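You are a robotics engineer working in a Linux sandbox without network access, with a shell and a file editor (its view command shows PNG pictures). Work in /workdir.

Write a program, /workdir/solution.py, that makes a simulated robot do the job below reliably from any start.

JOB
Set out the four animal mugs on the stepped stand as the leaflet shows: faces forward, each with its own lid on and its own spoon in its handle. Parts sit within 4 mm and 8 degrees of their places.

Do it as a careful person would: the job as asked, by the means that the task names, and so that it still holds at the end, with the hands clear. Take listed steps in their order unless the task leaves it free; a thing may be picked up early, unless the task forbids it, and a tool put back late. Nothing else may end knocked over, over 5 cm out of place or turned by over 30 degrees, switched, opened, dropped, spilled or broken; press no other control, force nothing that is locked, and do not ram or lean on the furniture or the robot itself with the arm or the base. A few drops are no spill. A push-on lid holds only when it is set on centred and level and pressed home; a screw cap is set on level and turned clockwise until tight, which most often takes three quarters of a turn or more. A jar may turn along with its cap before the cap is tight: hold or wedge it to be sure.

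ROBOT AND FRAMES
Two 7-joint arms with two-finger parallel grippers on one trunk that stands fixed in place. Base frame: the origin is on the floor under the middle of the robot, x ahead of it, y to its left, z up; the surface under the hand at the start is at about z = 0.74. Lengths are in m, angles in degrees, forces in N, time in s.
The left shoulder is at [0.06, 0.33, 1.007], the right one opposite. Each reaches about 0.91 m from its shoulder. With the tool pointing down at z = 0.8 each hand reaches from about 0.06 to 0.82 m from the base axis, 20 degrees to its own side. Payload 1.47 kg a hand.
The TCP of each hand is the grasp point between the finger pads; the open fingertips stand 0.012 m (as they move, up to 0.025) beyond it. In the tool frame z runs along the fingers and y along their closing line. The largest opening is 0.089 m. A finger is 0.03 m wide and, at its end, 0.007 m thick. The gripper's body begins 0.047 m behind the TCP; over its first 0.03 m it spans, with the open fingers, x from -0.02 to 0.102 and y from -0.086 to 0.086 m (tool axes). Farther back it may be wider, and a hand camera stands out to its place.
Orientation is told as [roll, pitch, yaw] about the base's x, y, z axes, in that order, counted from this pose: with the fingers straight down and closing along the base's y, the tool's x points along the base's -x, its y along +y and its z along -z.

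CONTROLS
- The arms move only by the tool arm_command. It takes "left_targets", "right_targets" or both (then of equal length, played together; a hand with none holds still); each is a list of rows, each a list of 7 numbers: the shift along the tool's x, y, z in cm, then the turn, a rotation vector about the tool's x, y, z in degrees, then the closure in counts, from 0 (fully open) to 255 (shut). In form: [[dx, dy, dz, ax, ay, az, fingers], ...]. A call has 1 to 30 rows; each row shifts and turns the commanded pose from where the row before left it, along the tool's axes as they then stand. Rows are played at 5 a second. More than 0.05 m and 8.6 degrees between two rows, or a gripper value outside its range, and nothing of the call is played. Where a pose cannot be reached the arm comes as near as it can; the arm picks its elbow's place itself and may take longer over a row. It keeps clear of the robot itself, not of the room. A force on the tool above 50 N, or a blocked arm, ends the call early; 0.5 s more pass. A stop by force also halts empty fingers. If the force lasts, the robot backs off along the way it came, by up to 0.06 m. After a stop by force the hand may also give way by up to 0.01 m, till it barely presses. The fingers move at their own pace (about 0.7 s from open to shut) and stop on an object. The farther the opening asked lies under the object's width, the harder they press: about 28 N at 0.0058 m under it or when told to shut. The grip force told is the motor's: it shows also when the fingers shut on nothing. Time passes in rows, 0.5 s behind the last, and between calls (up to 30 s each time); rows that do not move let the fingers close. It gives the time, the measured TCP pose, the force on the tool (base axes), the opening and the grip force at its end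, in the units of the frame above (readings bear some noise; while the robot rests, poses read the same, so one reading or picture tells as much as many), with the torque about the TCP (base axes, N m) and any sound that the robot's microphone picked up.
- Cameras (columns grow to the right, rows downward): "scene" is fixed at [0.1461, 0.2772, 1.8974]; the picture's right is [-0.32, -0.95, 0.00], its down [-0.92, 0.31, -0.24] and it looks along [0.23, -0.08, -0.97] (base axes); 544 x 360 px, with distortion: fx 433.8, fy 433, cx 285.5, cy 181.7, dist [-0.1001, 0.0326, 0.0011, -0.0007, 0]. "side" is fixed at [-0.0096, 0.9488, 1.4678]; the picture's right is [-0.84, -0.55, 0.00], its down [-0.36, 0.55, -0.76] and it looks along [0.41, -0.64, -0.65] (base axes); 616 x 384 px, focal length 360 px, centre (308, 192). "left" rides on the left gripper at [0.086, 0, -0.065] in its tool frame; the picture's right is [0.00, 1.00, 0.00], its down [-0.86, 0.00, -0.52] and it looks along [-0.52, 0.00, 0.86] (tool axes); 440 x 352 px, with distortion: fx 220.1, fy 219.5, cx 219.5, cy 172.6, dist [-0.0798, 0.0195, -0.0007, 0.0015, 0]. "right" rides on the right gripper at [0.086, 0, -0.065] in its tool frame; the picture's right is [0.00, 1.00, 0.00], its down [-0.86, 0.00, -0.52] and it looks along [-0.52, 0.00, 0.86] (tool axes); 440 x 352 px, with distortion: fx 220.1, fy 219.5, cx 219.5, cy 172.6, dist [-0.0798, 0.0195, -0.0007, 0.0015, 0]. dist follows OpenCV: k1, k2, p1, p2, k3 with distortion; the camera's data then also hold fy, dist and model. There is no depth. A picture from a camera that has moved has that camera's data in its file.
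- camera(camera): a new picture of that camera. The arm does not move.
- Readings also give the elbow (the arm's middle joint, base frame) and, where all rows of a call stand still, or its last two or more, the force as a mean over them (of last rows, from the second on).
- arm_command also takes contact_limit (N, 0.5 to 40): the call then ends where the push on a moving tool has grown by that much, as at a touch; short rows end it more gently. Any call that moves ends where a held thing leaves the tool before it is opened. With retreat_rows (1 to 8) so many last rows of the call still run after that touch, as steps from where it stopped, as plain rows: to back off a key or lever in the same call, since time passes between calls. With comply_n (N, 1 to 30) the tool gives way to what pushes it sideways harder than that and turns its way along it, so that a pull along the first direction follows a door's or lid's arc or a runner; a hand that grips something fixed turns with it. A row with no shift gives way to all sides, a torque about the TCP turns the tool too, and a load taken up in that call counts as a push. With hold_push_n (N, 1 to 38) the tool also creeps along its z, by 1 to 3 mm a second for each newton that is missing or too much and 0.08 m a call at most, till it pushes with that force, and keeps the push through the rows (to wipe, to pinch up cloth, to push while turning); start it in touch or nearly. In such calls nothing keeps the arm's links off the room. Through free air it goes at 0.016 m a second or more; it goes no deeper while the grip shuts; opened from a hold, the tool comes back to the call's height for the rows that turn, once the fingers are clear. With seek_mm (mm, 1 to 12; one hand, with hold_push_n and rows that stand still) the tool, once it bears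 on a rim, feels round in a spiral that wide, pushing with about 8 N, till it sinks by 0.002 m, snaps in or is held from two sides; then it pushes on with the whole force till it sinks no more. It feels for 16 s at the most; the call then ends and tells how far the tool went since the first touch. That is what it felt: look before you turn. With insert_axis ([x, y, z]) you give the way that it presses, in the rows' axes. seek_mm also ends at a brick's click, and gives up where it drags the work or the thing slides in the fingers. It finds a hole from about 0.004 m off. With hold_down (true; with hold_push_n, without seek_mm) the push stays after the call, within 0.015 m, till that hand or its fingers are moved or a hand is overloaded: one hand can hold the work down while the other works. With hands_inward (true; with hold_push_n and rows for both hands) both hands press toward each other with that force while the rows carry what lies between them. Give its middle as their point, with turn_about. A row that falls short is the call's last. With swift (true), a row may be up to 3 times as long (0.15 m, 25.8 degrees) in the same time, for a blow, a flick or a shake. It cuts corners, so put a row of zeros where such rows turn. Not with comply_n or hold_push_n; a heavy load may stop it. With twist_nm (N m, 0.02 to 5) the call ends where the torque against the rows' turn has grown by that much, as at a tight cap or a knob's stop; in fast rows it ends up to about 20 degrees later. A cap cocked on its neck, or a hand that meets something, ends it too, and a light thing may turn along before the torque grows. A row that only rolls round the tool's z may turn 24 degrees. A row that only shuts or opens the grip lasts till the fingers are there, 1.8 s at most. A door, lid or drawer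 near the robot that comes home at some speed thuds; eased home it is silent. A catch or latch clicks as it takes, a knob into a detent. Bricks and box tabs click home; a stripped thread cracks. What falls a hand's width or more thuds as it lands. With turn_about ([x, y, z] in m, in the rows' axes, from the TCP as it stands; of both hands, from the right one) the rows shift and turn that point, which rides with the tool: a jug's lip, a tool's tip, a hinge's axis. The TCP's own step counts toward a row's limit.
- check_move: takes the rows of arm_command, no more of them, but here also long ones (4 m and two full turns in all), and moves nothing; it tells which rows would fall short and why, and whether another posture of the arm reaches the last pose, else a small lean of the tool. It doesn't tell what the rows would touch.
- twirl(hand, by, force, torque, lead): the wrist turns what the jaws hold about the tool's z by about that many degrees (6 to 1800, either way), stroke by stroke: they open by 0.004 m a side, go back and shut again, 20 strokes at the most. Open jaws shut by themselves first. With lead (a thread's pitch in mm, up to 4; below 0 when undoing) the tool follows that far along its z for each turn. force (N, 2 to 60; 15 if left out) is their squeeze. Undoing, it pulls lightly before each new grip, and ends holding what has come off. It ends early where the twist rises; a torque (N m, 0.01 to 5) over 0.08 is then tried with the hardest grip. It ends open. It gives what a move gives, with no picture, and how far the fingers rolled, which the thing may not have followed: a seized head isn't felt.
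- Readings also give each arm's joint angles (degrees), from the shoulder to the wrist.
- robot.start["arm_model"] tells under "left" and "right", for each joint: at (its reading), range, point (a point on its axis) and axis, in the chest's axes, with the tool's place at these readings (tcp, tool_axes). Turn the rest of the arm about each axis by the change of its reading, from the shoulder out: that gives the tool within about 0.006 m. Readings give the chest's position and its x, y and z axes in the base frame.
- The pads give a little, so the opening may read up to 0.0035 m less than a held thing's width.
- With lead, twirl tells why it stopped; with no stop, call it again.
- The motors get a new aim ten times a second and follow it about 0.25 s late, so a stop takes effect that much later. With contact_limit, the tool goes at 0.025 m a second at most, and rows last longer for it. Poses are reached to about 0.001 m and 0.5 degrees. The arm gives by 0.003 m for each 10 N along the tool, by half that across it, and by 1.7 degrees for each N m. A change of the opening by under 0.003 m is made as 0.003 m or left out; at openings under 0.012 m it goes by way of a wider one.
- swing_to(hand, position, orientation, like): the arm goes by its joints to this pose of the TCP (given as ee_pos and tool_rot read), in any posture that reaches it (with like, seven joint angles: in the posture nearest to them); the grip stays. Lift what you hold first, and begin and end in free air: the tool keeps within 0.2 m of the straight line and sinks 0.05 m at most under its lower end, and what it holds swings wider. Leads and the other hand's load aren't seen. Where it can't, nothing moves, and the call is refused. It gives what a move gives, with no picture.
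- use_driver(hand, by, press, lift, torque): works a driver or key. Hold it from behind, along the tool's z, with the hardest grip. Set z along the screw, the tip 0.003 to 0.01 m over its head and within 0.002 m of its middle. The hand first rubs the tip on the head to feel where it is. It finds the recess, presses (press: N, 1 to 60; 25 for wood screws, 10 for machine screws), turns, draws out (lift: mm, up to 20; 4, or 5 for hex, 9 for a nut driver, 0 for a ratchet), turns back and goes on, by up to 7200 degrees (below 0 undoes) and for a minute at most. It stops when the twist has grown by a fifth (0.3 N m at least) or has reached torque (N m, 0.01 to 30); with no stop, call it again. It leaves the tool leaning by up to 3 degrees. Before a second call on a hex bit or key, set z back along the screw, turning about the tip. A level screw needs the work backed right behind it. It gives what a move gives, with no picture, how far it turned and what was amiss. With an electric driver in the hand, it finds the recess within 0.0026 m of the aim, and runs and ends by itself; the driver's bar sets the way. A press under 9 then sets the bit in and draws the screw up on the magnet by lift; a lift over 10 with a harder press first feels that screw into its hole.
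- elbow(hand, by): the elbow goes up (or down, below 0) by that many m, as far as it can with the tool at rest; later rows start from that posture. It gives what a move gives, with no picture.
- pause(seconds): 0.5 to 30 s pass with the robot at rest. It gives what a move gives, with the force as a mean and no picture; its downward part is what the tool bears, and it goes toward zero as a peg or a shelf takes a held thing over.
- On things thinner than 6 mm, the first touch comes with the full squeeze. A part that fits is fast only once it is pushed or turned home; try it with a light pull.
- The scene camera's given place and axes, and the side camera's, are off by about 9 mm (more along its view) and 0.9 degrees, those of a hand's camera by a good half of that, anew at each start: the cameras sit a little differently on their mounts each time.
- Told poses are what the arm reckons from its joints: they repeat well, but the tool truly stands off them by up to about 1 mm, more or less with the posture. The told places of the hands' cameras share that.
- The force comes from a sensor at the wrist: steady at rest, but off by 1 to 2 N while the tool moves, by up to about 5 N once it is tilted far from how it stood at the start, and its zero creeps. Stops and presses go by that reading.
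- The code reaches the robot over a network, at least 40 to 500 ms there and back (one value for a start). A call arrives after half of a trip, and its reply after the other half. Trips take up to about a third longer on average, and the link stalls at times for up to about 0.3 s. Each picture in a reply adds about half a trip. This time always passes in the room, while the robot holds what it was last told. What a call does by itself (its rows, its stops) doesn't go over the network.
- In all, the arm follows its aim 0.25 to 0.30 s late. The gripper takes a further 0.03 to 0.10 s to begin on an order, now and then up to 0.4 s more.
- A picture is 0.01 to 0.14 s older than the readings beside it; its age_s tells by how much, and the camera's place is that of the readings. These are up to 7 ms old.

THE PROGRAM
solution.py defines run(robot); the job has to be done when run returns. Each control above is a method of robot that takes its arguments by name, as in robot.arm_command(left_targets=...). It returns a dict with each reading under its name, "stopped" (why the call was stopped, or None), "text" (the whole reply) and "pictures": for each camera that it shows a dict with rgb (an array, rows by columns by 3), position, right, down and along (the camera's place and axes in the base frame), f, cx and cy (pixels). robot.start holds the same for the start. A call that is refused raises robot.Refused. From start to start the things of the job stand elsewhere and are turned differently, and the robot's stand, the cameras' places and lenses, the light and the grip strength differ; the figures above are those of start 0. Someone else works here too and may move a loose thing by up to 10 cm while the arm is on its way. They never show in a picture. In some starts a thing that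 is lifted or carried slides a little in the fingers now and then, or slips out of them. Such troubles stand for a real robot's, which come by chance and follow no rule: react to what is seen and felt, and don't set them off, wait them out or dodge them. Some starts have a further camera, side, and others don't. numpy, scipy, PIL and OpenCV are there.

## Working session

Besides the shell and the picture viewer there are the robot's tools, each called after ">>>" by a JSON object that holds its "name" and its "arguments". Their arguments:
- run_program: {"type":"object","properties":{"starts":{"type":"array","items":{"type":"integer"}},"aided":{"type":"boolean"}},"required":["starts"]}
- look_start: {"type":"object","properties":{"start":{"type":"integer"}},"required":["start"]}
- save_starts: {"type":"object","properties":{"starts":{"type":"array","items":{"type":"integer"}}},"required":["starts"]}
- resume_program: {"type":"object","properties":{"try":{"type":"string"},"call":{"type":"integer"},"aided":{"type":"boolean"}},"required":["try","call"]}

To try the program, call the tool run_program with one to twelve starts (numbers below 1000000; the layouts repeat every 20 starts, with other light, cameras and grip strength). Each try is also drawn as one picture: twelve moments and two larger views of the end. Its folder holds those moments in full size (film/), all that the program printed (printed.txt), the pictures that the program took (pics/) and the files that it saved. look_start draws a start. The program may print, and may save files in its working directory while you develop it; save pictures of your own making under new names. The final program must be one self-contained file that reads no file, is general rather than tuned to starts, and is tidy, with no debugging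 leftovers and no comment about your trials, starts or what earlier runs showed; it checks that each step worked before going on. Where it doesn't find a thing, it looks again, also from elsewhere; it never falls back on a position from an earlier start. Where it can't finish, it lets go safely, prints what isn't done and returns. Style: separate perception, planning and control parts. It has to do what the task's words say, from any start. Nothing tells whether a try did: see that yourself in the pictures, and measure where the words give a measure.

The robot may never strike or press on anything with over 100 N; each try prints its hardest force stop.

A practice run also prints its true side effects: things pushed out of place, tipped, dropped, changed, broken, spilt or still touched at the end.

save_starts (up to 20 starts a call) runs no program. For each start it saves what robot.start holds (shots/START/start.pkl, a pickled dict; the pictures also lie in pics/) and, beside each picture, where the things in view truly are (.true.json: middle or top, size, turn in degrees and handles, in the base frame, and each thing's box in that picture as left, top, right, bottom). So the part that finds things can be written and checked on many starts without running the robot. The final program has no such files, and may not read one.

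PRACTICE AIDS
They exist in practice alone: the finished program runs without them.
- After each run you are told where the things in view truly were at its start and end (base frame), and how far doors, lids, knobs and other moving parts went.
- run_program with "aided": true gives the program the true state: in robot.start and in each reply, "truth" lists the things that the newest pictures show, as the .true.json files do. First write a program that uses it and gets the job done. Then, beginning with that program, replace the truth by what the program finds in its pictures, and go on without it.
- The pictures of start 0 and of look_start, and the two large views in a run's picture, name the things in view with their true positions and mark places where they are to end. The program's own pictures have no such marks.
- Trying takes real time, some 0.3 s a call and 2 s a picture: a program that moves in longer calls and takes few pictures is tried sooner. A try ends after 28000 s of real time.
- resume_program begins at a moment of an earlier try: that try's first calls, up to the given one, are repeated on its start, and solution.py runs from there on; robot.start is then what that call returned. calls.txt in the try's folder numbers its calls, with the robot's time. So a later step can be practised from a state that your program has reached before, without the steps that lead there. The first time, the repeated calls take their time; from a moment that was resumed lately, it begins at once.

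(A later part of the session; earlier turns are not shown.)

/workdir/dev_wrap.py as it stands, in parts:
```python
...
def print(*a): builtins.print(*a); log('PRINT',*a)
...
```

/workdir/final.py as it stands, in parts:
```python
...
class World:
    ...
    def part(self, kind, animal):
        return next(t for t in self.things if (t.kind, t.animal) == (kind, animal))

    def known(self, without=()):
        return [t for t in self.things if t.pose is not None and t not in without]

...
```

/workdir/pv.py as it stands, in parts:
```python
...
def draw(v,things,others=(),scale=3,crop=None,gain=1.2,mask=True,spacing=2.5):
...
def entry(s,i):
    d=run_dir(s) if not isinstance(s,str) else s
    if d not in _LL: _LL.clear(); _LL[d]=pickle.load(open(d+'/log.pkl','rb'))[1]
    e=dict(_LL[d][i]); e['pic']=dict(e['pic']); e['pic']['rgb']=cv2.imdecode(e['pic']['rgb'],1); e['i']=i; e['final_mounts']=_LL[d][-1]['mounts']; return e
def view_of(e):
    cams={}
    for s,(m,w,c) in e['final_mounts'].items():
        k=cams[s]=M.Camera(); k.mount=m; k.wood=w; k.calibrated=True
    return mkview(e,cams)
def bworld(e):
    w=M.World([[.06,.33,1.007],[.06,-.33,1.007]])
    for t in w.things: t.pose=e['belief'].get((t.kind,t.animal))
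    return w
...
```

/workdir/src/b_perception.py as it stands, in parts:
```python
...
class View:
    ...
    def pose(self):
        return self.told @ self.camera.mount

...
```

>>> {"name": "run_program", "arguments": {"starts": [323,324,325,326,327,328,329,330,331,332,333,334], "aided": true}}

```text
start 323: the program ran to its end; ended at 642 s after 431 calls; force stops 0; side effects: none; picture: runs/023_start323/film.png
truly, at the start (base frame, m): stepped mug stand middle [0.385, 0.16, 0.773], turned -90.0 degrees; bunny mug middle [0.273, 0.386, 0.776], turned -94.0 degrees; bunny lid middle [0.573, 0.027, 0.762], turned -43.0 degrees; pink china spoon middle [0.452, -0.098, 0.803], turned -101.0 degrees; frog mug middle [0.444, 0.543, 0.776], turned -53.0 degrees; frog lid middle [0.323, -0.111, 0.758], turned -35.0 degrees; green china spoon middle [0.432, -0.2, 0.803], turned -101.0 degrees; fox mug middle [0.583, 0.392, 0.776], turned 39.0 degrees; fox lid middle [0.563, -0.089, 0.758], turned -5.0 degrees; orange china spoon middle [0.442, -0.149, 0.803], turned -101.0 degrees; koala mug middle [0.295, 0.539, 0.776], turned 64.0 degrees; koala lid middle [0.298, -0.252, 0.758], turned -117.0 degrees; grey china spoon middle [0.461, -0.047, 0.803], turned -101.0 degrees; spoon block middle [0.448, -0.123, 0.758], turned -101.0 degrees; mug display leaflet middle [0.754, 0.071, 0.873], turned -92.0 degrees
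truly, at the end (base frame, m): stepped mug stand middle [0.385, 0.16, 0.773], turned -90.0 degrees; bunny mug middle [0.445, 0.237, 0.838], turned -91.0 degrees; bunny lid middle [0.445, 0.255, 0.889], turned -91.0 degrees; pink china spoon middle [0.444, 0.191, 0.877], turned -90.0 degrees; frog mug middle [0.445, 0.082, 0.838], turned -90.0 degrees; frog lid middle [0.445, 0.099, 0.885], turned -91.0 degrees; green china spoon middle [0.445, 0.036, 0.877], turned -91.0 degrees; fox mug middle [0.33, 0.237, 0.8], turned -91.0 degrees; fox lid middle [0.329, 0.255, 0.847], turned -91.0 degrees; orange china spoon middle [0.329, 0.191, 0.839], turned -90.0 degrees; koala mug middle [0.33, 0.082, 0.8], turned -91.0 degrees; koala lid middle [0.33, 0.1, 0.847], turned -90.0 degrees; grey china spoon middle [0.33, 0.035, 0.839], turned -90.0 degrees; red glass pane middle [0.355, -0.695, 0.794], turned -90.0 degrees; red glass pane middle [0.355, -0.775, 0.794], turned -90.0 degrees; red glass pane middle [0.355, -0.855, 0.794], turned -90.0 degrees
All parts are in their places.

start 324: the program ran to its end; ended at 762 s after 425 calls; force stops 0; side effects: none; picture: runs/023_start324/film.png
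truly, at the start (base frame, m): stepped mug stand middle [0.448, 0.255, 0.773], turned -92.0 degrees; bunny mug middle [0.309, 0.503, 0.776], turned -129.0 degrees; bunny lid middle [0.399, -0.205, 0.762], turned 112.0 degrees; pink china spoon middle [0.516, -0.041, 0.803], turned -73.0 degrees; frog mug middle [0.508, 0.65, 0.776], turned -57.0 degrees; frog lid middle [0.252, 0.006, 0.758], turned -94.0 degrees; green china spoon middle [0.546, -0.14, 0.803], turned -73.0 degrees; fox mug middle [0.497, 0.498, 0.776], turned 7.0 degrees; fox lid middle [0.266, -0.13, 0.758], turned -172.0 degrees; orange china spoon middle [0.531, -0.091, 0.803], turned -73.0 degrees; koala mug middle [0.293, 0.694, 0.776], turned -75.0 degrees; koala lid middle [0.373, 0.004, 0.758], turned -76.0 degrees; grey china spoon middle [0.501, 0.009, 0.803], turned -73.0 degrees; spoon block middle [0.525, -0.065, 0.758], turned -73.0 degrees; mug display leaflet middle [0.732, 0.279, 0.873], turned -84.0 degrees
truly, at the end (base frame, m): stepped mug stand middle [0.448, 0.255, 0.773], turned -92.0 degrees; bunny mug middle [0.511, 0.329, 0.838], turned -92.0 degrees; bunny lid middle [0.512, 0.347, 0.889], turned -92.0 degrees; pink china spoon middle [0.509, 0.282, 0.877], turned -93.0 degrees; frog mug middle [0.506, 0.174, 0.838], turned -92.0 degrees; frog lid middle [0.507, 0.192, 0.885], turned -94.0 degrees; green china spoon middle [0.504, 0.128, 0.877], turned -93.0 degrees; fox mug middle [0.396, 0.335, 0.8], turned -93.0 degrees; fox lid middle [0.398, 0.353, 0.847], turned -94.0 degrees; orange china spoon middle [0.393, 0.289, 0.839], turned -93.0 degrees; koala mug middle [0.391, 0.179, 0.8], turned -92.0 degrees; koala lid middle [0.392, 0.197, 0.847], turned -93.0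 degrees; grey china spoon middle [0.389, 0.132, 0.839], turned -92.0 degrees; red glass pane middle [0.355, -0.675, 0.794], turned -90.0 degrees; red glass pane middle [0.355, -0.595, 0.794], turned -90.0 degrees; red glass pane middle [0.355, -0.755, 0.794], turned -90.0 degrees
All parts are in their places.

start 325: the program ran to its end; ended at 705 s after 486 calls; force stops 0; side effects: none; picture: runs/023_start325/film.png
truly, at the start (base frame, m): stepped mug stand middle [0.526, 0.309, 0.773], turned -174.0 degrees; bunny mug middle [0.455, 0.547, 0.776], turned -26.0 degrees; bunny lid middle [0.562, -0.203, 0.762], turned -110.0 degrees; pink china spoon middle [0.543, 0.066, 0.803], turned -90.0 degrees; frog mug middle [0.523, 0.761, 0.776], turned 151.0 degrees; frog lid middle [0.447, 0.069, 0.758], turned -158.0 degrees; green china spoon middle [0.544, -0.038, 0.803], turned -90.0 degrees; fox mug middle [0.623, 0.543, 0.776], turned -55.0 degrees; fox lid middle [0.394, -0.068, 0.758], turned -20.0 degrees; orange china spoon middle [0.544, 0.014, 0.803], turned -90.0 degrees; koala mug middle [0.377, 0.715, 0.776], turned -116.0 degrees; koala lid middle [0.697, 0.048, 0.758], turned 91.0 degrees; grey china spoon middle [0.543, 0.118, 0.803], turned -90.0 degrees; spoon block middle [0.545, 0.04, 0.758], turned -90.0 degrees
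truly, at the end (base frame, m): stepped mug stand middle [0.526, 0.309, 0.773], turned -174.0 degrees; bunny mug middle [0.61, 0.258, 0.838], turned -175.0 degrees; bunny lid middle [0.627, 0.26, 0.889], turned -174.0 degrees; pink china spoon middle [0.564, 0.254, 0.877], turned -174.0 degrees; frog mug middle [0.456, 0.241, 0.838], turned -175.0 degrees; frog lid middle [0.474, 0.242, 0.885], turned -175.0 degrees; green china spoon middle [0.409, 0.237, 0.877], turned -175.0 degrees; fox mug middle [0.598, 0.372, 0.8], turned -174.0 degrees; fox lid middle [0.616, 0.374, 0.847], turned -174.0 degrees; orange china spoon middle [0.552, 0.368, 0.839], turned -174.0 degrees; koala mug middle [0.444, 0.355, 0.8], turned -173.0 degrees; koala lid middle [0.461, 0.356, 0.847], turned -173.0 degrees; grey china spoon middle [0.398, 0.349, 0.839], turned -174.0 degrees; red glass pane middle [0.455, -0.625, 0.794], turned -90.0 degrees; red glass pane middle [0.455, -0.705, 0.794], turned -90.0 degrees; red glass pane middle [0.455, -0.545, 0.794], turned -90.0 degrees
All parts are in their places.

start 326: the program ran to its end; ended at 685 s after 426 calls; force stops 0; side effects: none; picture: runs/023_start326/film.png
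truly, at the start (base frame, m): stepped mug stand middle [0.562, 0.244, 0.773], turned -11.0 degrees; bunny mug middle [0.381, 0.515, 0.776], turned -110.0 degrees; bunny lid middle [0.497, -0.113, 0.762], turned -130.0 degrees; pink china spoon middle [0.649, -0.028, 0.803], turned -99.0 degrees; frog mug middle [0.656, 0.609, 0.776], turned -148.0 degrees; frog lid middle [0.371, 0.031, 0.758], turned -89.0 degrees; green china spoon middle [0.633, -0.13, 0.803], turned -99.0 degrees; fox mug middle [0.529, 0.547, 0.776], turned -85.0 degrees; fox lid middle [0.376, -0.085, 0.758], turned -69.0 degrees; orange china spoon middle [0.641, -0.079, 0.803], turned -99.0 degrees; koala mug middle [0.444, 0.713, 0.776], turned -36.0 degrees; koala lid middle [0.541, 0.024, 0.758], turned -98.0 degrees; grey china spoon middle [0.658, 0.024, 0.803], turned -99.0 degrees; spoon block middle [0.647, -0.054, 0.758], turned -99.0 degrees
truly, at the end (base frame, m): stepped mug stand middle [0.562, 0.244, 0.773], turned -11.0 degrees; bunny mug middle [0.499, 0.318, 0.838], turned -11.0 degrees; bunny lid middle [0.482, 0.321, 0.889], turned -11.0 degrees; pink china spoon middle [0.544, 0.309, 0.877], turned -11.0 degrees; frog mug middle [0.651, 0.286, 0.838], turned -18.0 degrees; frog lid middle [0.636, 0.291, 0.885], turned -18.0 degrees; green china spoon middle [0.696, 0.272, 0.877], turned -11.0 degrees; fox mug middle [0.475, 0.204, 0.8], turned -11.0 degrees; fox lid middle [0.458, 0.208, 0.847], turned -11.0 degrees; orange china spoon middle [0.521, 0.196, 0.839], turned -11.0 degrees; koala mug middle [0.628, 0.176, 0.8], turned -11.0 degrees; koala lid middle [0.611, 0.179, 0.847], turned -12.0 degrees; grey china spoon middle [0.673, 0.167, 0.839], turned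 -11.0 degrees; red glass pane middle [0.455, -0.675, 0.794], turned -90.0 degrees; red glass pane middle [0.455, -0.595, 0.794], turned -90.0 degrees; red glass pane middle [0.455, -0.755, 0.794], turned -90.0 degrees
All parts are in their places.

start 327: the program ran to its end; ended at 815 s after 455 calls; force stops 0; side effects: none; picture: runs/023_start327/film.png
truly, at the start (base frame, m): stepped mug stand middle [0.435, 0.26, 0.773], turned -90.0 degrees; bunny mug middle [0.379, 0.482, 0.776], turned -179.0 degrees; bunny lid middle [0.437, -0.074, 0.762], turned -92.0 degrees; pink china spoon middle [0.55, -0.018, 0.803], turned -77.0 degrees; frog mug middle [0.556, 0.621, 0.776], turned 83.0 degrees; frog lid middle [0.328, 0.014, 0.758], turned -4.0 degrees; green china spoon middle [0.574, -0.119, 0.803], turned -77.0 degrees; fox mug middle [0.552, 0.486, 0.776], turned -23.0 degrees; fox lid middle [0.331, -0.107, 0.758], turned 164.0 degrees; orange china spoon middle [0.562, -0.069, 0.803], turned -77.0 degrees; koala mug middle [0.392, 0.649, 0.776], turned 159.0 degrees; koala lid middle [0.443, 0.029, 0.758], turned -79.0 degrees; grey china spoon middle [0.538, 0.032, 0.803], turned -77.0 degrees; spoon block middle [0.557, -0.043, 0.758], turned -77.0 degrees
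truly, at the end (base frame, m): stepped mug stand middle [0.435, 0.26, 0.773], turned -90.0 degrees; bunny mug middle [0.494, 0.338, 0.838], turned -91.0 degrees; bunny lid middle [0.495, 0.355, 0.889], turned -91.0 degrees; pink china spoon middle [0.493, 0.291, 0.877], turned -91.0 degrees; frog mug middle [0.495, 0.183, 0.838], turned -90.0 degrees; frog lid middle [0.495, 0.201, 0.885], turned -92.0 degrees; green china spoon middle [0.494, 0.136, 0.877], turned -90.0 degrees; fox mug middle [0.38, 0.338, 0.8], turned -91.0 degrees; fox lid middle [0.381, 0.356, 0.847], turned -91.0 degrees; orange china spoon middle [0.379, 0.292, 0.839], turned -90.0 degrees; koala mug middle [0.38, 0.182, 0.8], turned -89.0 degrees; koala lid middle [0.38, 0.201, 0.847], turned -90.0 degrees; grey china spoon middle [0.381, 0.135, 0.839], turned -89.0 degrees; red glass pane middle [0.405, -0.675, 0.794], turned -90.0 degrees; red glass pane middle [0.405, -0.595, 0.794], turned -90.0 degrees; red glass pane middle [0.405, -0.755, 0.794], turned -90.0 degrees
All parts are in their places.

start 328: the program ran to its end; ended at 680 s after 445 calls; force stops 0; side effects: none; picture: runs/023_start328/film.png
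truly, at the start (base frame, m): stepped mug stand middle [0.407, 0.249, 0.773], turned 88.0 degrees; bunny mug middle [0.475, 0.523, 0.776], turned -118.0 degrees; bunny lid middle [0.47, -0.03, 0.762], turned -126.0 degrees; pink china spoon middle [0.576, 0.031, 0.803], turned -89.0 degrees; frog mug middle [0.539, 0.672, 0.776], turned 27.0 degrees; frog lid middle [0.307, 0.016, 0.758], turned -88.0 degrees; green china spoon middle [0.577, -0.073, 0.803], turned -89.0 degrees; fox mug middle [0.622, 0.42, 0.776], turned -105.0 degrees; fox lid middle [0.509, -0.24, 0.758], turned -90.0 degrees; orange china spoon middle [0.577, -0.021, 0.803], turned -89.0 degrees; koala mug middle [0.351, 0.629, 0.776], turned -82.0 degrees; koala lid middle [0.618, 0.248, 0.758], turned 78.0 degrees; grey china spoon middle [0.576, 0.083, 0.803], turned -89.0 degrees; spoon block middle [0.578, 0.005, 0.758], turned -89.0 degrees
truly, at the end (base frame, m): stepped mug stand middle [0.407, 0.249, 0.773], turned 88.0 degrees; bunny mug middle [0.343, 0.174, 0.838], turned 89.0 degrees; bunny lid middle [0.343, 0.157, 0.889], turned 88.0 degrees; pink china spoon middle [0.344, 0.22, 0.877], turned 87.0 degrees; frog mug middle [0.351, 0.329, 0.838], turned 87.0 degrees; frog lid middle [0.35, 0.312, 0.885], turned 87.0 degrees; green china spoon middle [0.353, 0.376, 0.877], turned 88.0 degrees; fox mug middle [0.46, 0.169, 0.8], turned 86.0 degrees; fox lid middle [0.459, 0.15, 0.847], turned 87.0 degrees; orange china spoon middle [0.463, 0.215, 0.839], turned 87.0 degrees; koala mug middle [0.465, 0.324, 0.8], turned 88.0 degrees; koala lid middle [0.464, 0.306, 0.847], turned 88.0 degrees; grey china spoon middle [0.466, 0.371, 0.839], turned 87.0 degrees; red glass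 pane middle [0.405, -0.675, 0.794], turned -90.0 degrees; red glass pane middle [0.405, -0.595, 0.794], turned -90.0 degrees; red glass pane middle [0.405, -0.755, 0.794], turned -90.0 degrees
All parts are in their places.

start 329: the program ran to its end; ended at 694 s after 465 calls; force stops 0; side effects: none; picture: runs/023_start329/film.png
truly, at the start (base frame, m): stepped mug stand middle [0.491, 0.306, 0.773], turned -174.0 degrees; bunny mug middle [0.267, 0.376, 0.776], turned 83.0 degrees; bunny lid middle [0.424, -0.072, 0.762], turned -75.0 degrees; pink china spoon middle [0.557, 0.065, 0.803], turned -109.0 degrees; frog mug middle [0.497, 0.694, 0.776], turned 166.0 degrees; frog lid middle [0.278, 0.08, 0.758], turned -93.0 degrees; green china spoon middle [0.523, -0.034, 0.803], turned -109.0 degrees; fox mug middle [0.562, 0.535, 0.776], turned 134.0 degrees; fox lid middle [0.314, -0.055, 0.758], turned -178.0 degrees; orange china spoon middle [0.54, 0.015, 0.803], turned -109.0 degrees; koala mug middle [0.31, 0.653, 0.776], turned -109.0 degrees; koala lid middle [0.396, 0.045, 0.758], turned -83.0 degrees; grey china spoon middle [0.574, 0.114, 0.803], turned -109.0 degrees; mug display leaflet middle [0.778, 0.302, 0.873], turned -91.0 degrees; spoon block middle [0.55, 0.039, 0.758], turned -109.0 degrees
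truly, at the end (base frame, m): stepped mug stand middle [0.491, 0.306, 0.773], turned -174.0 degrees; bunny mug middle [0.575, 0.254, 0.838], turned -173.0 degrees; bunny lid middle [0.591, 0.256, 0.889], turned -173.0 degrees; pink china spoon middle [0.529, 0.249, 0.877], turned -174.0 degrees; frog mug middle [0.421, 0.238, 0.838], turned -174.0 degrees; frog lid middle [0.439, 0.24, 0.885], turned -174.0 degrees; green china spoon middle [0.374, 0.233, 0.877], turned -174.0 degrees; fox mug middle [0.562, 0.369, 0.8], turned -173.0 degrees; fox lid middle [0.58, 0.371, 0.847], turned -173.0 degrees; orange china spoon middle [0.516, 0.363, 0.839], turned -174.0 degrees; koala mug middle [0.408, 0.352, 0.8], turned -173.0 degrees; koala lid middle [0.425, 0.354, 0.847], turned -173.0 degrees; grey china spoon middle [0.361, 0.346, 0.839], turned -174.0 degrees; red glass pane middle [0.355, -0.625, 0.794], turned -90.0 degrees; red glass pane middle [0.355, -0.705, 0.794], turned -90.0 degrees; red glass pane middle [0.355, -0.545, 0.794], turned -90.0 degrees
All parts are in their places.

start 330: the program ran to its end; ended at 715 s after 467 calls; force stops 0; side effects: none; picture: runs/023_start330/film.png
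truly, at the start (base frame, m): stepped mug stand middle [0.558, 0.202, 0.773], turned -92.0 degrees; bunny mug middle [0.754, 0.369, 0.776], turned 10.0 degrees; bunny lid middle [0.601, -0.122, 0.762], turned -91.0 degrees; pink china spoon middle [0.722, -0.087, 0.803], turned -74.0 degrees; frog mug middle [0.791, 0.542, 0.776], turned 55.0 degrees; frog lid middle [0.522, -0.013, 0.758], turned 179.0 degrees; green china spoon middle [0.75, -0.187, 0.803], turned -74.0 degrees; fox mug middle [0.613, 0.684, 0.776], turned 110.0 degrees; fox lid middle [0.491, -0.131, 0.758], turned -111.0 degrees; orange china spoon middle [0.736, -0.137, 0.803], turned -74.0 degrees; koala mug middle [0.546, 0.544, 0.776], turned 171.0 degrees; koala lid middle [0.519, -0.271, 0.758], turned 113.0 degrees; grey china spoon middle [0.708, -0.037, 0.803], turned -74.0 degrees; spoon block middle [0.73, -0.111, 0.758], turned -74.0 degrees
truly, at the end (base frame, m): stepped mug stand middle [0.558, 0.202, 0.773], turned -92.0 degrees; bunny mug middle [0.62, 0.277, 0.838], turned -92.0 degrees; bunny lid middle [0.622, 0.295, 0.889], turned -92.0 degrees; pink china spoon middle [0.618, 0.231, 0.877], turned -92.0 degrees; frog mug middle [0.616, 0.123, 0.838], turned -92.0 degrees; frog lid middle [0.616, 0.14, 0.885], turned -93.0 degrees; green china spoon middle [0.615, 0.077, 0.877], turned -93.0 degrees; fox mug middle [0.506, 0.282, 0.8], turned -92.0 degrees; fox lid middle [0.506, 0.299, 0.847], turned -93.0 degrees; orange china spoon middle [0.504, 0.235, 0.839], turned -92.0 degrees; koala mug middle [0.501, 0.126, 0.8], turned -92.0 degrees; koala lid middle [0.502, 0.145, 0.847], turned -92.0 degrees; grey china spoon middle [0.5, 0.079, 0.839], turned -92.0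 degrees
All parts are in their places.

start 331: the program ran to its end; ended at 715 s after 433 calls; force stops 0; side effects: none; picture: runs/023_start331/film.png
truly, at the start (base frame, m): stepped mug stand middle [0.413, 0.151, 0.773], turned -90.0 degrees; bunny mug middle [0.308, 0.436, 0.776], turned -112.0 degrees; bunny lid middle [0.316, -0.305, 0.762], turned 146.0 degrees; pink china spoon middle [0.506, -0.134, 0.803], turned -89.0 degrees; frog mug middle [0.513, 0.52, 0.776], turned -176.0 degrees; frog lid middle [0.268, -0.066, 0.758], turned -88.0 degrees; green china spoon middle [0.507, -0.238, 0.803], turned -89.0 degrees; fox mug middle [0.416, 0.399, 0.776], turned -91.0 degrees; fox lid middle [0.298, -0.182, 0.758], turned -85.0 degrees; orange china spoon middle [0.506, -0.186, 0.803], turned -89.0 degrees; koala mug middle [0.335, 0.588, 0.776], turned -159.0 degrees; koala lid middle [0.415, -0.115, 0.758], turned -87.0 degrees; grey china spoon middle [0.505, -0.082, 0.803], turned -89.0 degrees; mug display leaflet middle [0.684, 0.182, 0.873], turned -100.0 degrees; spoon block middle [0.508, -0.16, 0.758], turned -89.0 degrees
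truly, at the end (base frame, m): stepped mug stand middle [0.413, 0.151, 0.773], turned -90.0 degrees; bunny mug middle [0.473, 0.229, 0.838], turned -90.0 degrees; bunny lid middle [0.474, 0.246, 0.889], turned -91.0 degrees; pink china spoon middle [0.473, 0.182, 0.877], turned -90.0 degrees; frog mug middle [0.472, 0.073, 0.838], turned -91.0 degrees; frog lid middle [0.472, 0.092, 0.885], turned -92.0 degrees; green china spoon middle [0.471, 0.027, 0.877], turned -90.0 degrees; fox mug middle [0.356, 0.229, 0.8], turned -91.0 degrees; fox lid middle [0.357, 0.247, 0.847], turned -92.0 degrees; orange china spoon middle [0.355, 0.182, 0.839], turned -91.0 degrees; koala mug middle [0.358, 0.074, 0.8], turned -90.0 degrees; koala lid middle [0.358, 0.091, 0.847], turned -90.0 degrees; grey china spoon middle [0.358, 0.027, 0.839], turned -91.0 degrees; red glass pane middle [0.355, -0.695, 0.794], turned -90.0 degrees; red glass pane middle [0.355, -0.775, 0.794], turned -90.0 degrees; red glass pane middle [0.355, -0.855, 0.794], turned -90.0 degrees
All parts are in their places.

start 332: the program ran to its end; ended at 684 s after 462 calls; force stops 0; side effects: none; picture: runs/023_start332/film.png
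truly, at the start (base frame, m): stepped mug stand middle [0.383, 0.203, 0.773], turned -91.0 degrees; bunny mug middle [0.402, 0.49, 0.776], turned -4.0 degrees; bunny lid middle [0.579, 0.117, 0.762], turned 85.0 degrees; pink china spoon middle [0.489, -0.064, 0.803], turned -90.0 degrees; frog mug middle [0.441, 0.669, 0.776], turned -127.0 degrees; frog lid middle [0.26, -0.142, 0.758], turned 80.0 degrees; green china spoon middle [0.489, -0.168, 0.803], turned -90.0 degrees; fox mug middle [0.565, 0.481, 0.776], turned 13.0 degrees; fox lid middle [0.375, -0.151, 0.758], turned -130.0 degrees; orange china spoon middle [0.489, -0.116, 0.803], turned -90.0 degrees; koala mug middle [0.25, 0.695, 0.776], turned 78.0 degrees; koala lid middle [0.371, -0.026, 0.758], turned -79.0 degrees; grey china spoon middle [0.489, -0.012, 0.803], turned -90.0 degrees; spoon block middle [0.49, -0.09, 0.758], turned -90.0 degrees; mug display leaflet middle [0.761, 0.272, 0.873], turned -85.0 degrees
truly, at the end (base frame, m): stepped mug stand middle [0.383, 0.203, 0.773], turned -91.0 degrees; bunny mug middle [0.445, 0.279, 0.838], turned -91.0 degrees; bunny lid middle [0.446, 0.297, 0.889], turned -92.0 degrees; pink china spoon middle [0.444, 0.233, 0.877], turned -92.0 degrees; frog mug middle [0.442, 0.124, 0.838], turned -92.0 degrees; frog lid middle [0.443, 0.143, 0.885], turned -93.0 degrees; green china spoon middle [0.44, 0.077, 0.877], turned -91.0 degrees; fox mug middle [0.33, 0.282, 0.8], turned -92.0 degrees; fox lid middle [0.331, 0.3, 0.847], turned -92.0 degrees; orange china spoon middle [0.329, 0.236, 0.839], turned -91.0 degrees; koala mug middle [0.326, 0.126, 0.8], turned -92.0 degrees; koala lid middle [0.327, 0.144, 0.847], turned -92.0 degrees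; grey china spoon middle [0.324, 0.079, 0.839], turned -92.0 degrees; red glass pane middle [0.355, -0.645, 0.794], turned -90.0 degrees; red glass pane middle [0.355, -0.725, 0.794], turned -90.0 degrees; teal glass pane middle [0.455, -0.645, 0.794], turned -90.0 degrees
All parts are in their places.

start 333: the program ran to its end; ended at 726 s after 444 calls; force stops 0; side effects: none; picture: runs/023_start333/film.png
truly, at the start (base frame, m): stepped mug stand middle [0.461, 0.162, 0.773], turned 5.0 degrees; bunny mug middle [0.382, 0.485, 0.776], turned -103.0 degrees; bunny lid middle [0.432, -0.278, 0.762], turned -4.0 degrees; pink china spoon middle [0.57, -0.121, 0.803], turned -97.0 degrees; frog mug middle [0.533, 0.581, 0.776], turned 126.0 degrees; frog lid middle [0.317, -0.037, 0.758], turned -89.0 degrees; green china spoon middle [0.557, -0.224, 0.803], turned -97.0 degrees; fox mug middle [0.532, 0.421, 0.776], turned 88.0 degrees; fox lid middle [0.38, -0.165, 0.758], turned -86.0 degrees; orange china spoon middle [0.564, -0.173, 0.803], turned -97.0 degrees; koala mug middle [0.385, 0.662, 0.776], turned 132.0 degrees; koala lid middle [0.449, -0.058, 0.758], turned 108.0 degrees; grey china spoon middle [0.576, -0.069, 0.803], turned -97.0 degrees; spoon block middle [0.568, -0.147, 0.758], turned -97.0 degrees; mug display leaflet middle [0.783, 0.127, 0.873], turned -102.0 degrees
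truly, at the end (base frame, m): stepped mug stand middle [0.461, 0.162, 0.773], turned 5.0 degrees; bunny mug middle [0.379, 0.215, 0.838], turned 5.0 degrees; bunny lid middle [0.361, 0.213, 0.889], turned 5.0 degrees; pink china spoon middle [0.425, 0.219, 0.877], turned 4.0 degrees; frog mug middle [0.533, 0.229, 0.838], turned 5.0 degrees; frog lid middle [0.516, 0.227, 0.885], turned 5.0 degrees; green china spoon middle [0.58, 0.233, 0.877], turned 4.0 degrees; fox mug middle [0.389, 0.1, 0.8], turned 4.0 degrees; fox lid middle [0.372, 0.099, 0.847], turned 4.0 degrees; orange china spoon middle [0.435, 0.103, 0.839], turned 4.0 degrees; koala mug middle [0.544, 0.114, 0.8], turned 5.0 degrees; koala lid middle [0.526, 0.113, 0.847], turned 4.0 degrees; grey china spoon middle [0.59, 0.118, 0.839], turned 5.0 degrees; red glass pane middle [0.405, -0.695, 0.794], turned -90.0 degrees; red glass pane middle [0.405, -0.775, 0.794], turned -90.0 degrees; red glass pane middle [0.405, -0.855, 0.794], turned -90.0 degrees
All parts are in their places.

start 334: the program ran to its end; ended at 799 s after 431 calls; force stops 0; side effects: none; picture: runs/023_start334/film.png
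truly, at the start (base frame, m): stepped mug stand middle [0.482, 0.203, 0.773], turned -94.0 degrees; bunny mug middle [0.296, 0.429, 0.776], turned 165.0 degrees; bunny lid middle [0.416, -0.273, 0.762], turned -81.0 degrees; pink china spoon middle [0.517, -0.075, 0.803], turned -73.0 degrees; frog mug middle [0.424, 0.715, 0.776], turned 131.0 degrees; frog lid middle [0.275, -0.013, 0.758], turned -74.0 degrees; green china spoon middle [0.547, -0.174, 0.803], turned -73.0 degrees; fox mug middle [0.602, 0.457, 0.776], turned 77.0 degrees; fox lid middle [0.288, -0.271, 0.758], turned -98.0 degrees; orange china spoon middle [0.532, -0.125, 0.803], turned -73.0 degrees; koala mug middle [0.457, 0.509, 0.776], turned 164.0 degrees; koala lid middle [0.401, -0.03, 0.758], turned -74.0 degrees; grey china spoon middle [0.502, -0.025, 0.803], turned -73.0 degrees; spoon block middle [0.526, -0.099, 0.758], turned -73.0 degrees; mug display leaflet middle [0.735, 0.099, 0.873], turned -90.0 degrees
truly, at the end (base frame, m): stepped mug stand middle [0.482, 0.203, 0.773], turned -94.0 degrees; bunny mug middle [0.547, 0.277, 0.838], turned -94.0 degrees; bunny lid middle [0.548, 0.294, 0.889], turned -94.0 degrees; pink china spoon middle [0.543, 0.23, 0.877], turned -94.0 degrees; frog mug middle [0.537, 0.122, 0.838], turned -94.0 degrees; frog lid middle [0.539, 0.14, 0.885], turned -95.0 degrees; green china spoon middle [0.534, 0.075, 0.877], turned -94.0 degrees; fox mug middle [0.432, 0.284, 0.8], turned -94.0 degrees; fox lid middle [0.434, 0.302, 0.847], turned -95.0 degrees; orange china spoon middle [0.429, 0.238, 0.839], turned -94.0 degrees; koala mug middle [0.422, 0.129, 0.8], turned -94.0 degrees; koala lid middle [0.423, 0.147, 0.847], turned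 -95.0 degrees; grey china spoon middle [0.419, 0.083, 0.839], turned -94.0 degrees; red glass pane middle [0.355, -0.645, 0.794], turned -90.0 degrees; red glass pane middle [0.355, -0.725, 0.794], turned -90.0 degrees; teal glass pane middle [0.455, -0.645, 0.794], turned -90.0 degrees
All parts are in their places.
```

```bash
cd /workdir && python odd.py 023; grep -n -A14 "^frog spoon" runs/023_start326/dev.txt | cut -c1-220
```

```text
== runs/023_start323
 n97 p23 measure bunny mug FAIL m0.08 d[ 0. 0. -0.] err[-12.6 -76.3 0. -4.9]
 SETBACK move n97 p23: the bunny mug is not where it was
 n107 p25 measure bunny mug FAIL m0.04 d[ 0. 0. -0.] err[-12.6 -76.3 0. -4.9]
 n107 p25 FIND_AGAIN bunny mug d[ 6.7 75.8 -0. 0. 0. 5.6] err[ 0.5 -1.4 0. 0.7]
  TRUE worst: []
== runs/023_start324
 n40 p9 find_missing(10) still missing: ['koala spoon']
  TRUE worst: []
== runs/023_start325
 n243 p55 held bunny lid m0.54 d[-1.5 0.8 1.1 -0.3 0. -0.3] togoal[-1.9 1.6 46.1 -0.3 0. -0.6] err[-2.7 -0.5 1.1 0.3]
 n257 p58 marks koala lid [0.36, 1.09]
 STOP 307 fox_lid:move/set_down stopped in row 3 (left hand): the held thing left the tool; the commanded pose is now the measured one
 SETBACK move n312 p68: the fox lid is not where it was
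 n320 p70 FIND_AGAIN fox lid d[-2.3 -5.7 -0. -0. 0. -3.2] err[ 1.1 0.4 0. -0.4]
  TRUE worst: []
== runs/023_start326
 n315 p71 base frog mug d[-1.3 -3.1 0. ] err[-0.4 -2.9 0. 2.7]
 n322 p73 base frog mug d[-0. -0. 0.] err[-0.4 -2.9 0. 2.7]
 n333 p75 shows frog mug ok m0.38 g0.79 err[-2.1 -4.8 0. 6.7]
 n333 p75 shows frog spoon ok m0.38 g0.80 err[-2.8 2.5 0. -0.3]
  TRUE worst: ['frog mug [ 2.   0.3  0.  -7. ]', 'frog spoon [ 0.6  0.6 -0.   7. ]']
== runs/023_start327
  glare [0.04, 0.1]
  TRUE worst: []
== runs/023_start328
 n297 p63 held fox lid m0.50 d[ 1.8 -1.5 -0.8 -2.4 0.2 4.4] togoal[ 1.2 -1.8 43.9 -2.4 0.1 4.2] err[ 1.9 -1.8 2.9 0.8]
  TRUE worst: []
== runs/023_start329
  glare [0.0, 0.22]
 n118 p27 held bunny mug m0.58 d[-1.5 -0.2 -0.4 0.2 0.4 4.3] togoal[-1.3 0.4 -0.8 0.3 0.6 4.4] err[-3.1 -0.8 -0.8 5.7]
 n121 p28 held bunny mug m0.55 d[ 0.8 0.1 -0.1 0.2 -0.3 -0.5] togoal[-1.4 0.1 28.8 0. -0. 5.4] err[-2.3 -0.4 -1.2 4.7]
  TRUE worst: []
== runs/023_start330
 n202 p45 measure bunny lid FAIL m0.07 d[0. 0. 0.] err[-73.2 -16.9 0. 178.7]
 SETBACK study n202 p45: the bunny lid is not where it was
 n211 p47 measure bunny lid FAIL m0.09 d[0. 0. 0.] err[-73.2 -16.9 0. 178.7]
 n211 p47 FIND_AGAIN bunny lid d[-74. -18.2 -0. -0. -0. 1.2] err[ 1.2 -0.5 -0. 179.8]
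  TRUE worst: []
== runs/023_start331
  TRUE worst: []
== runs/023_start332
 n148 p35 held fox mug m0.52 d[-0.3 4.8 -7.2 3.7 0.1 0.1] togoal[ 0.4 4.8 23.4 3.5 0.1 0. ] err[ 0. 4.3 1.4 -1.1] TILT3
 n152 p36 held fox mug m0.55 d[ 0.4 0.9 -0.2 0.4 0.1 -0.2] togoal[-0.1 1.5 -1. 0.6 0.1 -0.1] err[ 0. 3. 1. -1.3]
 n156 p37 held fox mug m0.57 d[ 0.2 -0.2 -0.3 -0. -0.1 -0. ] togoal[ 0.4 -0.7 -1. 0.1 -0.2 -0.1] err[ 0.4 2.8 1. -1.2] TILT3
  TRUE worst: []
== runs/023_start333
 STOP 146 fox_mug:move/set_down stopped in row 4 (left hand): the held thing left the tool; the commanded pose is now the measured one
 SETBACK move n151 p34: the fox mug is not where it was
 n159 p36 measure fox mug FAIL m0.07 d[0. 0. 0.] err[ 28.8 -18.3 -0. 9.4]
 n159 p36 FIND_AGAIN fox mug d[-25.1 24.1 0. 0. -0. -9.3] err[ 0.1 1.3 -0. 0.1]
  TRUE worst: []
== runs/023_start334
  TRUE worst: []
127:frog spoon left grasp[  0.  18. 180.] cost3.3 t 486.1
128-  n308 p69 held frog spoon m-0.02 d[ 0.  0.  0.  0. -0.  0.] togoal[-0.1  0.2 78.2 -0.1  0.1 -0.1] err[ 1.3  1.2 -1.8 -0.4]
129-  n308 p69 measure stand ok m0.69 d[-0.2 -0.4  0. ] err[-0.2 -0.9  0.  -0.1]
130-  n308 p69 base frog mug d[0.1 0.2 0. ] err[-0.9 -0.2  0.  -0.3]
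131-  n312 p70 held frog spoon m0.03 d[-0.  0.  0.  0.  0. -0.] togoal[ 0.1  0.2 44.4  0.1 -0.2 -0.1] err[ 1.4  1.2 -1.5 -0.3]
132-  n315 p71 held frog spoon m-0.06 d[ 0. -0.  0. -0.  0. -0.] togoal[ 0.1 -0.  77.7  0.1 -0.2 -0.1] err[ 1.3  1.  -2.2 -0.3]
133-  n315 p71 measure stand ok m0.68 d[-0.   0.2  0. ] err[-0.3 -0.7  0.  -0.1]
134-  n315 p71 base frog mug d[-1.3 -3.1  0. ] err[-0.4 -2.9  0.   2.7]
135-  n319 p72 held frog spoon m-0.02 d[ 0. -0.  0.  0.  0.  0.] togoal[-3.6  0.4 45.8  0.1  0.1 -0.1] err[ 1.1  1.2 -2.2 -0.3]
136-  n322 p73 held frog spoon m-0.07 d[ 0.  0.  0.  0. -0. -0.] togoal[ 0.7  3.3 77.3 -0.   0.   0. ] err[ 1.8  1.5 -2.7 -0.3]
137-  n322 p73 measure stand ok m0.70 d[0.3 0.2 0. ] err[ 0.  -0.6  0.  -0.1]
138-  n322 p73 base frog mug d[-0. -0.  0.] err[-0.4 -2.9  0.   2.7]
139-  n326 p74 held frog spoon m0.00 d[ 0.  0.  0. -0.  0. -0.] togoal[ 3.9 -0.5 -2.5  0.1  0.1 -0.1] err[ 1.4  1.  -2.5 -0.3]
140-  n333 p75 shows frog mug ok m0.38 g0.79 err[-2.1 -4.8  0.   6.7]
141-  n333 p75 shows frog spoon ok m0.38 g0.80 err[-2.8  2.5  0.  -0.3]
```

```bash
cd /workdir && export OMP_NUM_THREADS=1 OPENBLAS_NUM_THREADS=1 && cat > t_x.py <<'E'
from pv import *
ims=[]
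for i in range(69,75):
    e=entry(326,i); w=bworld(e); v=view_of(e); t=w.part('mug','frog'); s=w.part('spoon','frog')
    ims.append(draw(v,[t,s],w.known(),scale=4,crop=(s.pose[:3,3]+[0,0,.03],80),spacing=4))
    print(i,{k:e['read'].get(k) for k in ('left_wrist_force','left_grip_width','left_mean force')},[ (t['name'],t['centre'],t['yaw'],t['tilt']) for t in e['truth'].values() if 'green' in t['name'] or 'frog mug' in t['name']])
cv2.imwrite('v/x.png',np.vstack([np.hstack(ims[:3]),np.hstack(ims[3:])]))
E
python t_x.py; sed -n 300,328p runs/023_start326/calls.txt | cut -c1-250
```

```text
69 {'left_wrist_force': [0.5, -0.1, 0.5], 'left_grip_width': 0.0065, 'left_mean force': [0.4, -0.07, 0.53]} [('frog mug', [0.651, 0.287, 0.838], -11.0, 0), ('green china spoon', [0.694, 0.277, 0.958], -11.0, 1)]
70 {'left_wrist_force': [0.5, -0.1, 0.4], 'left_grip_width': 0.0065, 'left_mean force': [0.43, -0.11, 0.43]} [('frog mug', [0.649, 0.286, 0.838], -14.0, 0), ('green china spoon', [0.694, 0.277, 0.924], -11.0, 1)]
71 {'left_wrist_force': [0.6, -0.2, 0.4], 'left_grip_width': 0.0065, 'left_mean force': [0.36, -0.15, 0.69]} [('frog mug', [0.649, 0.286, 0.838], -14.0, 0), ('green china spoon', [0.694, 0.277, 0.957], -11.0, 1)]
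72 {'left_wrist_force': [0.5, 0.1, 1.3], 'left_grip_width': 0.0065, 'left_mean force': [0.34, 0.14, 1.34]} [('frog mug', [0.649, 0.286, 0.838], -14.0, 0), ('green china spoon', [0.689, 0.275, 0.925], -11.0, 1)]
73 {'left_wrist_force': [0.5, -0.1, 0.4], 'left_grip_width': 0.0065, 'left_mean force': [0.47, -0.04, 0.72]} [('frog mug', [0.649, 0.286, 0.838], -14.0, 0), ('green china spoon', [0.693, 0.277, 0.957], -11.0, 1)]
74 {'left_wrist_force': [0.0, -0.1, 2.2], 'left_grip_width': 0.0065, 'left_mean force': [0.0, -0.1, 2.3]} [('frog mug', [0.651, 0.286, 0.838], -18.0, 0), ('green china spoon', [0.696, 0.273, 0.877], -11.0, 1)]
300 496.3 s arm_command
301 496.6 s camera
302 498.0 s arm_command
303 499.7 s arm_command
304 501.4 s arm_command
305 503.6 s swing_to
306 504.7 s arm_command
307 505.9 s pause
308 506.2 s camera
309 508.0 s arm_command
310 510.2 s arm_command
311 511.4 s pause
312 511.7 s camera
313 512.9 s arm_command
314 514.3 s arm_command
315 514.6 s camera
316 516.3 s arm_command
317 518.3 s arm_command
318 519.6 s pause
319 519.9 s camera
320 521.1 s arm_command
321 522.4 s arm_command
322 522.7 s camera
323 524.4 s arm_command
324 529.7 s arm_command
325 531.0 s pause
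326 531.2 s camera
327 532.6 s arm_command
328 533.8 s arm_command
```

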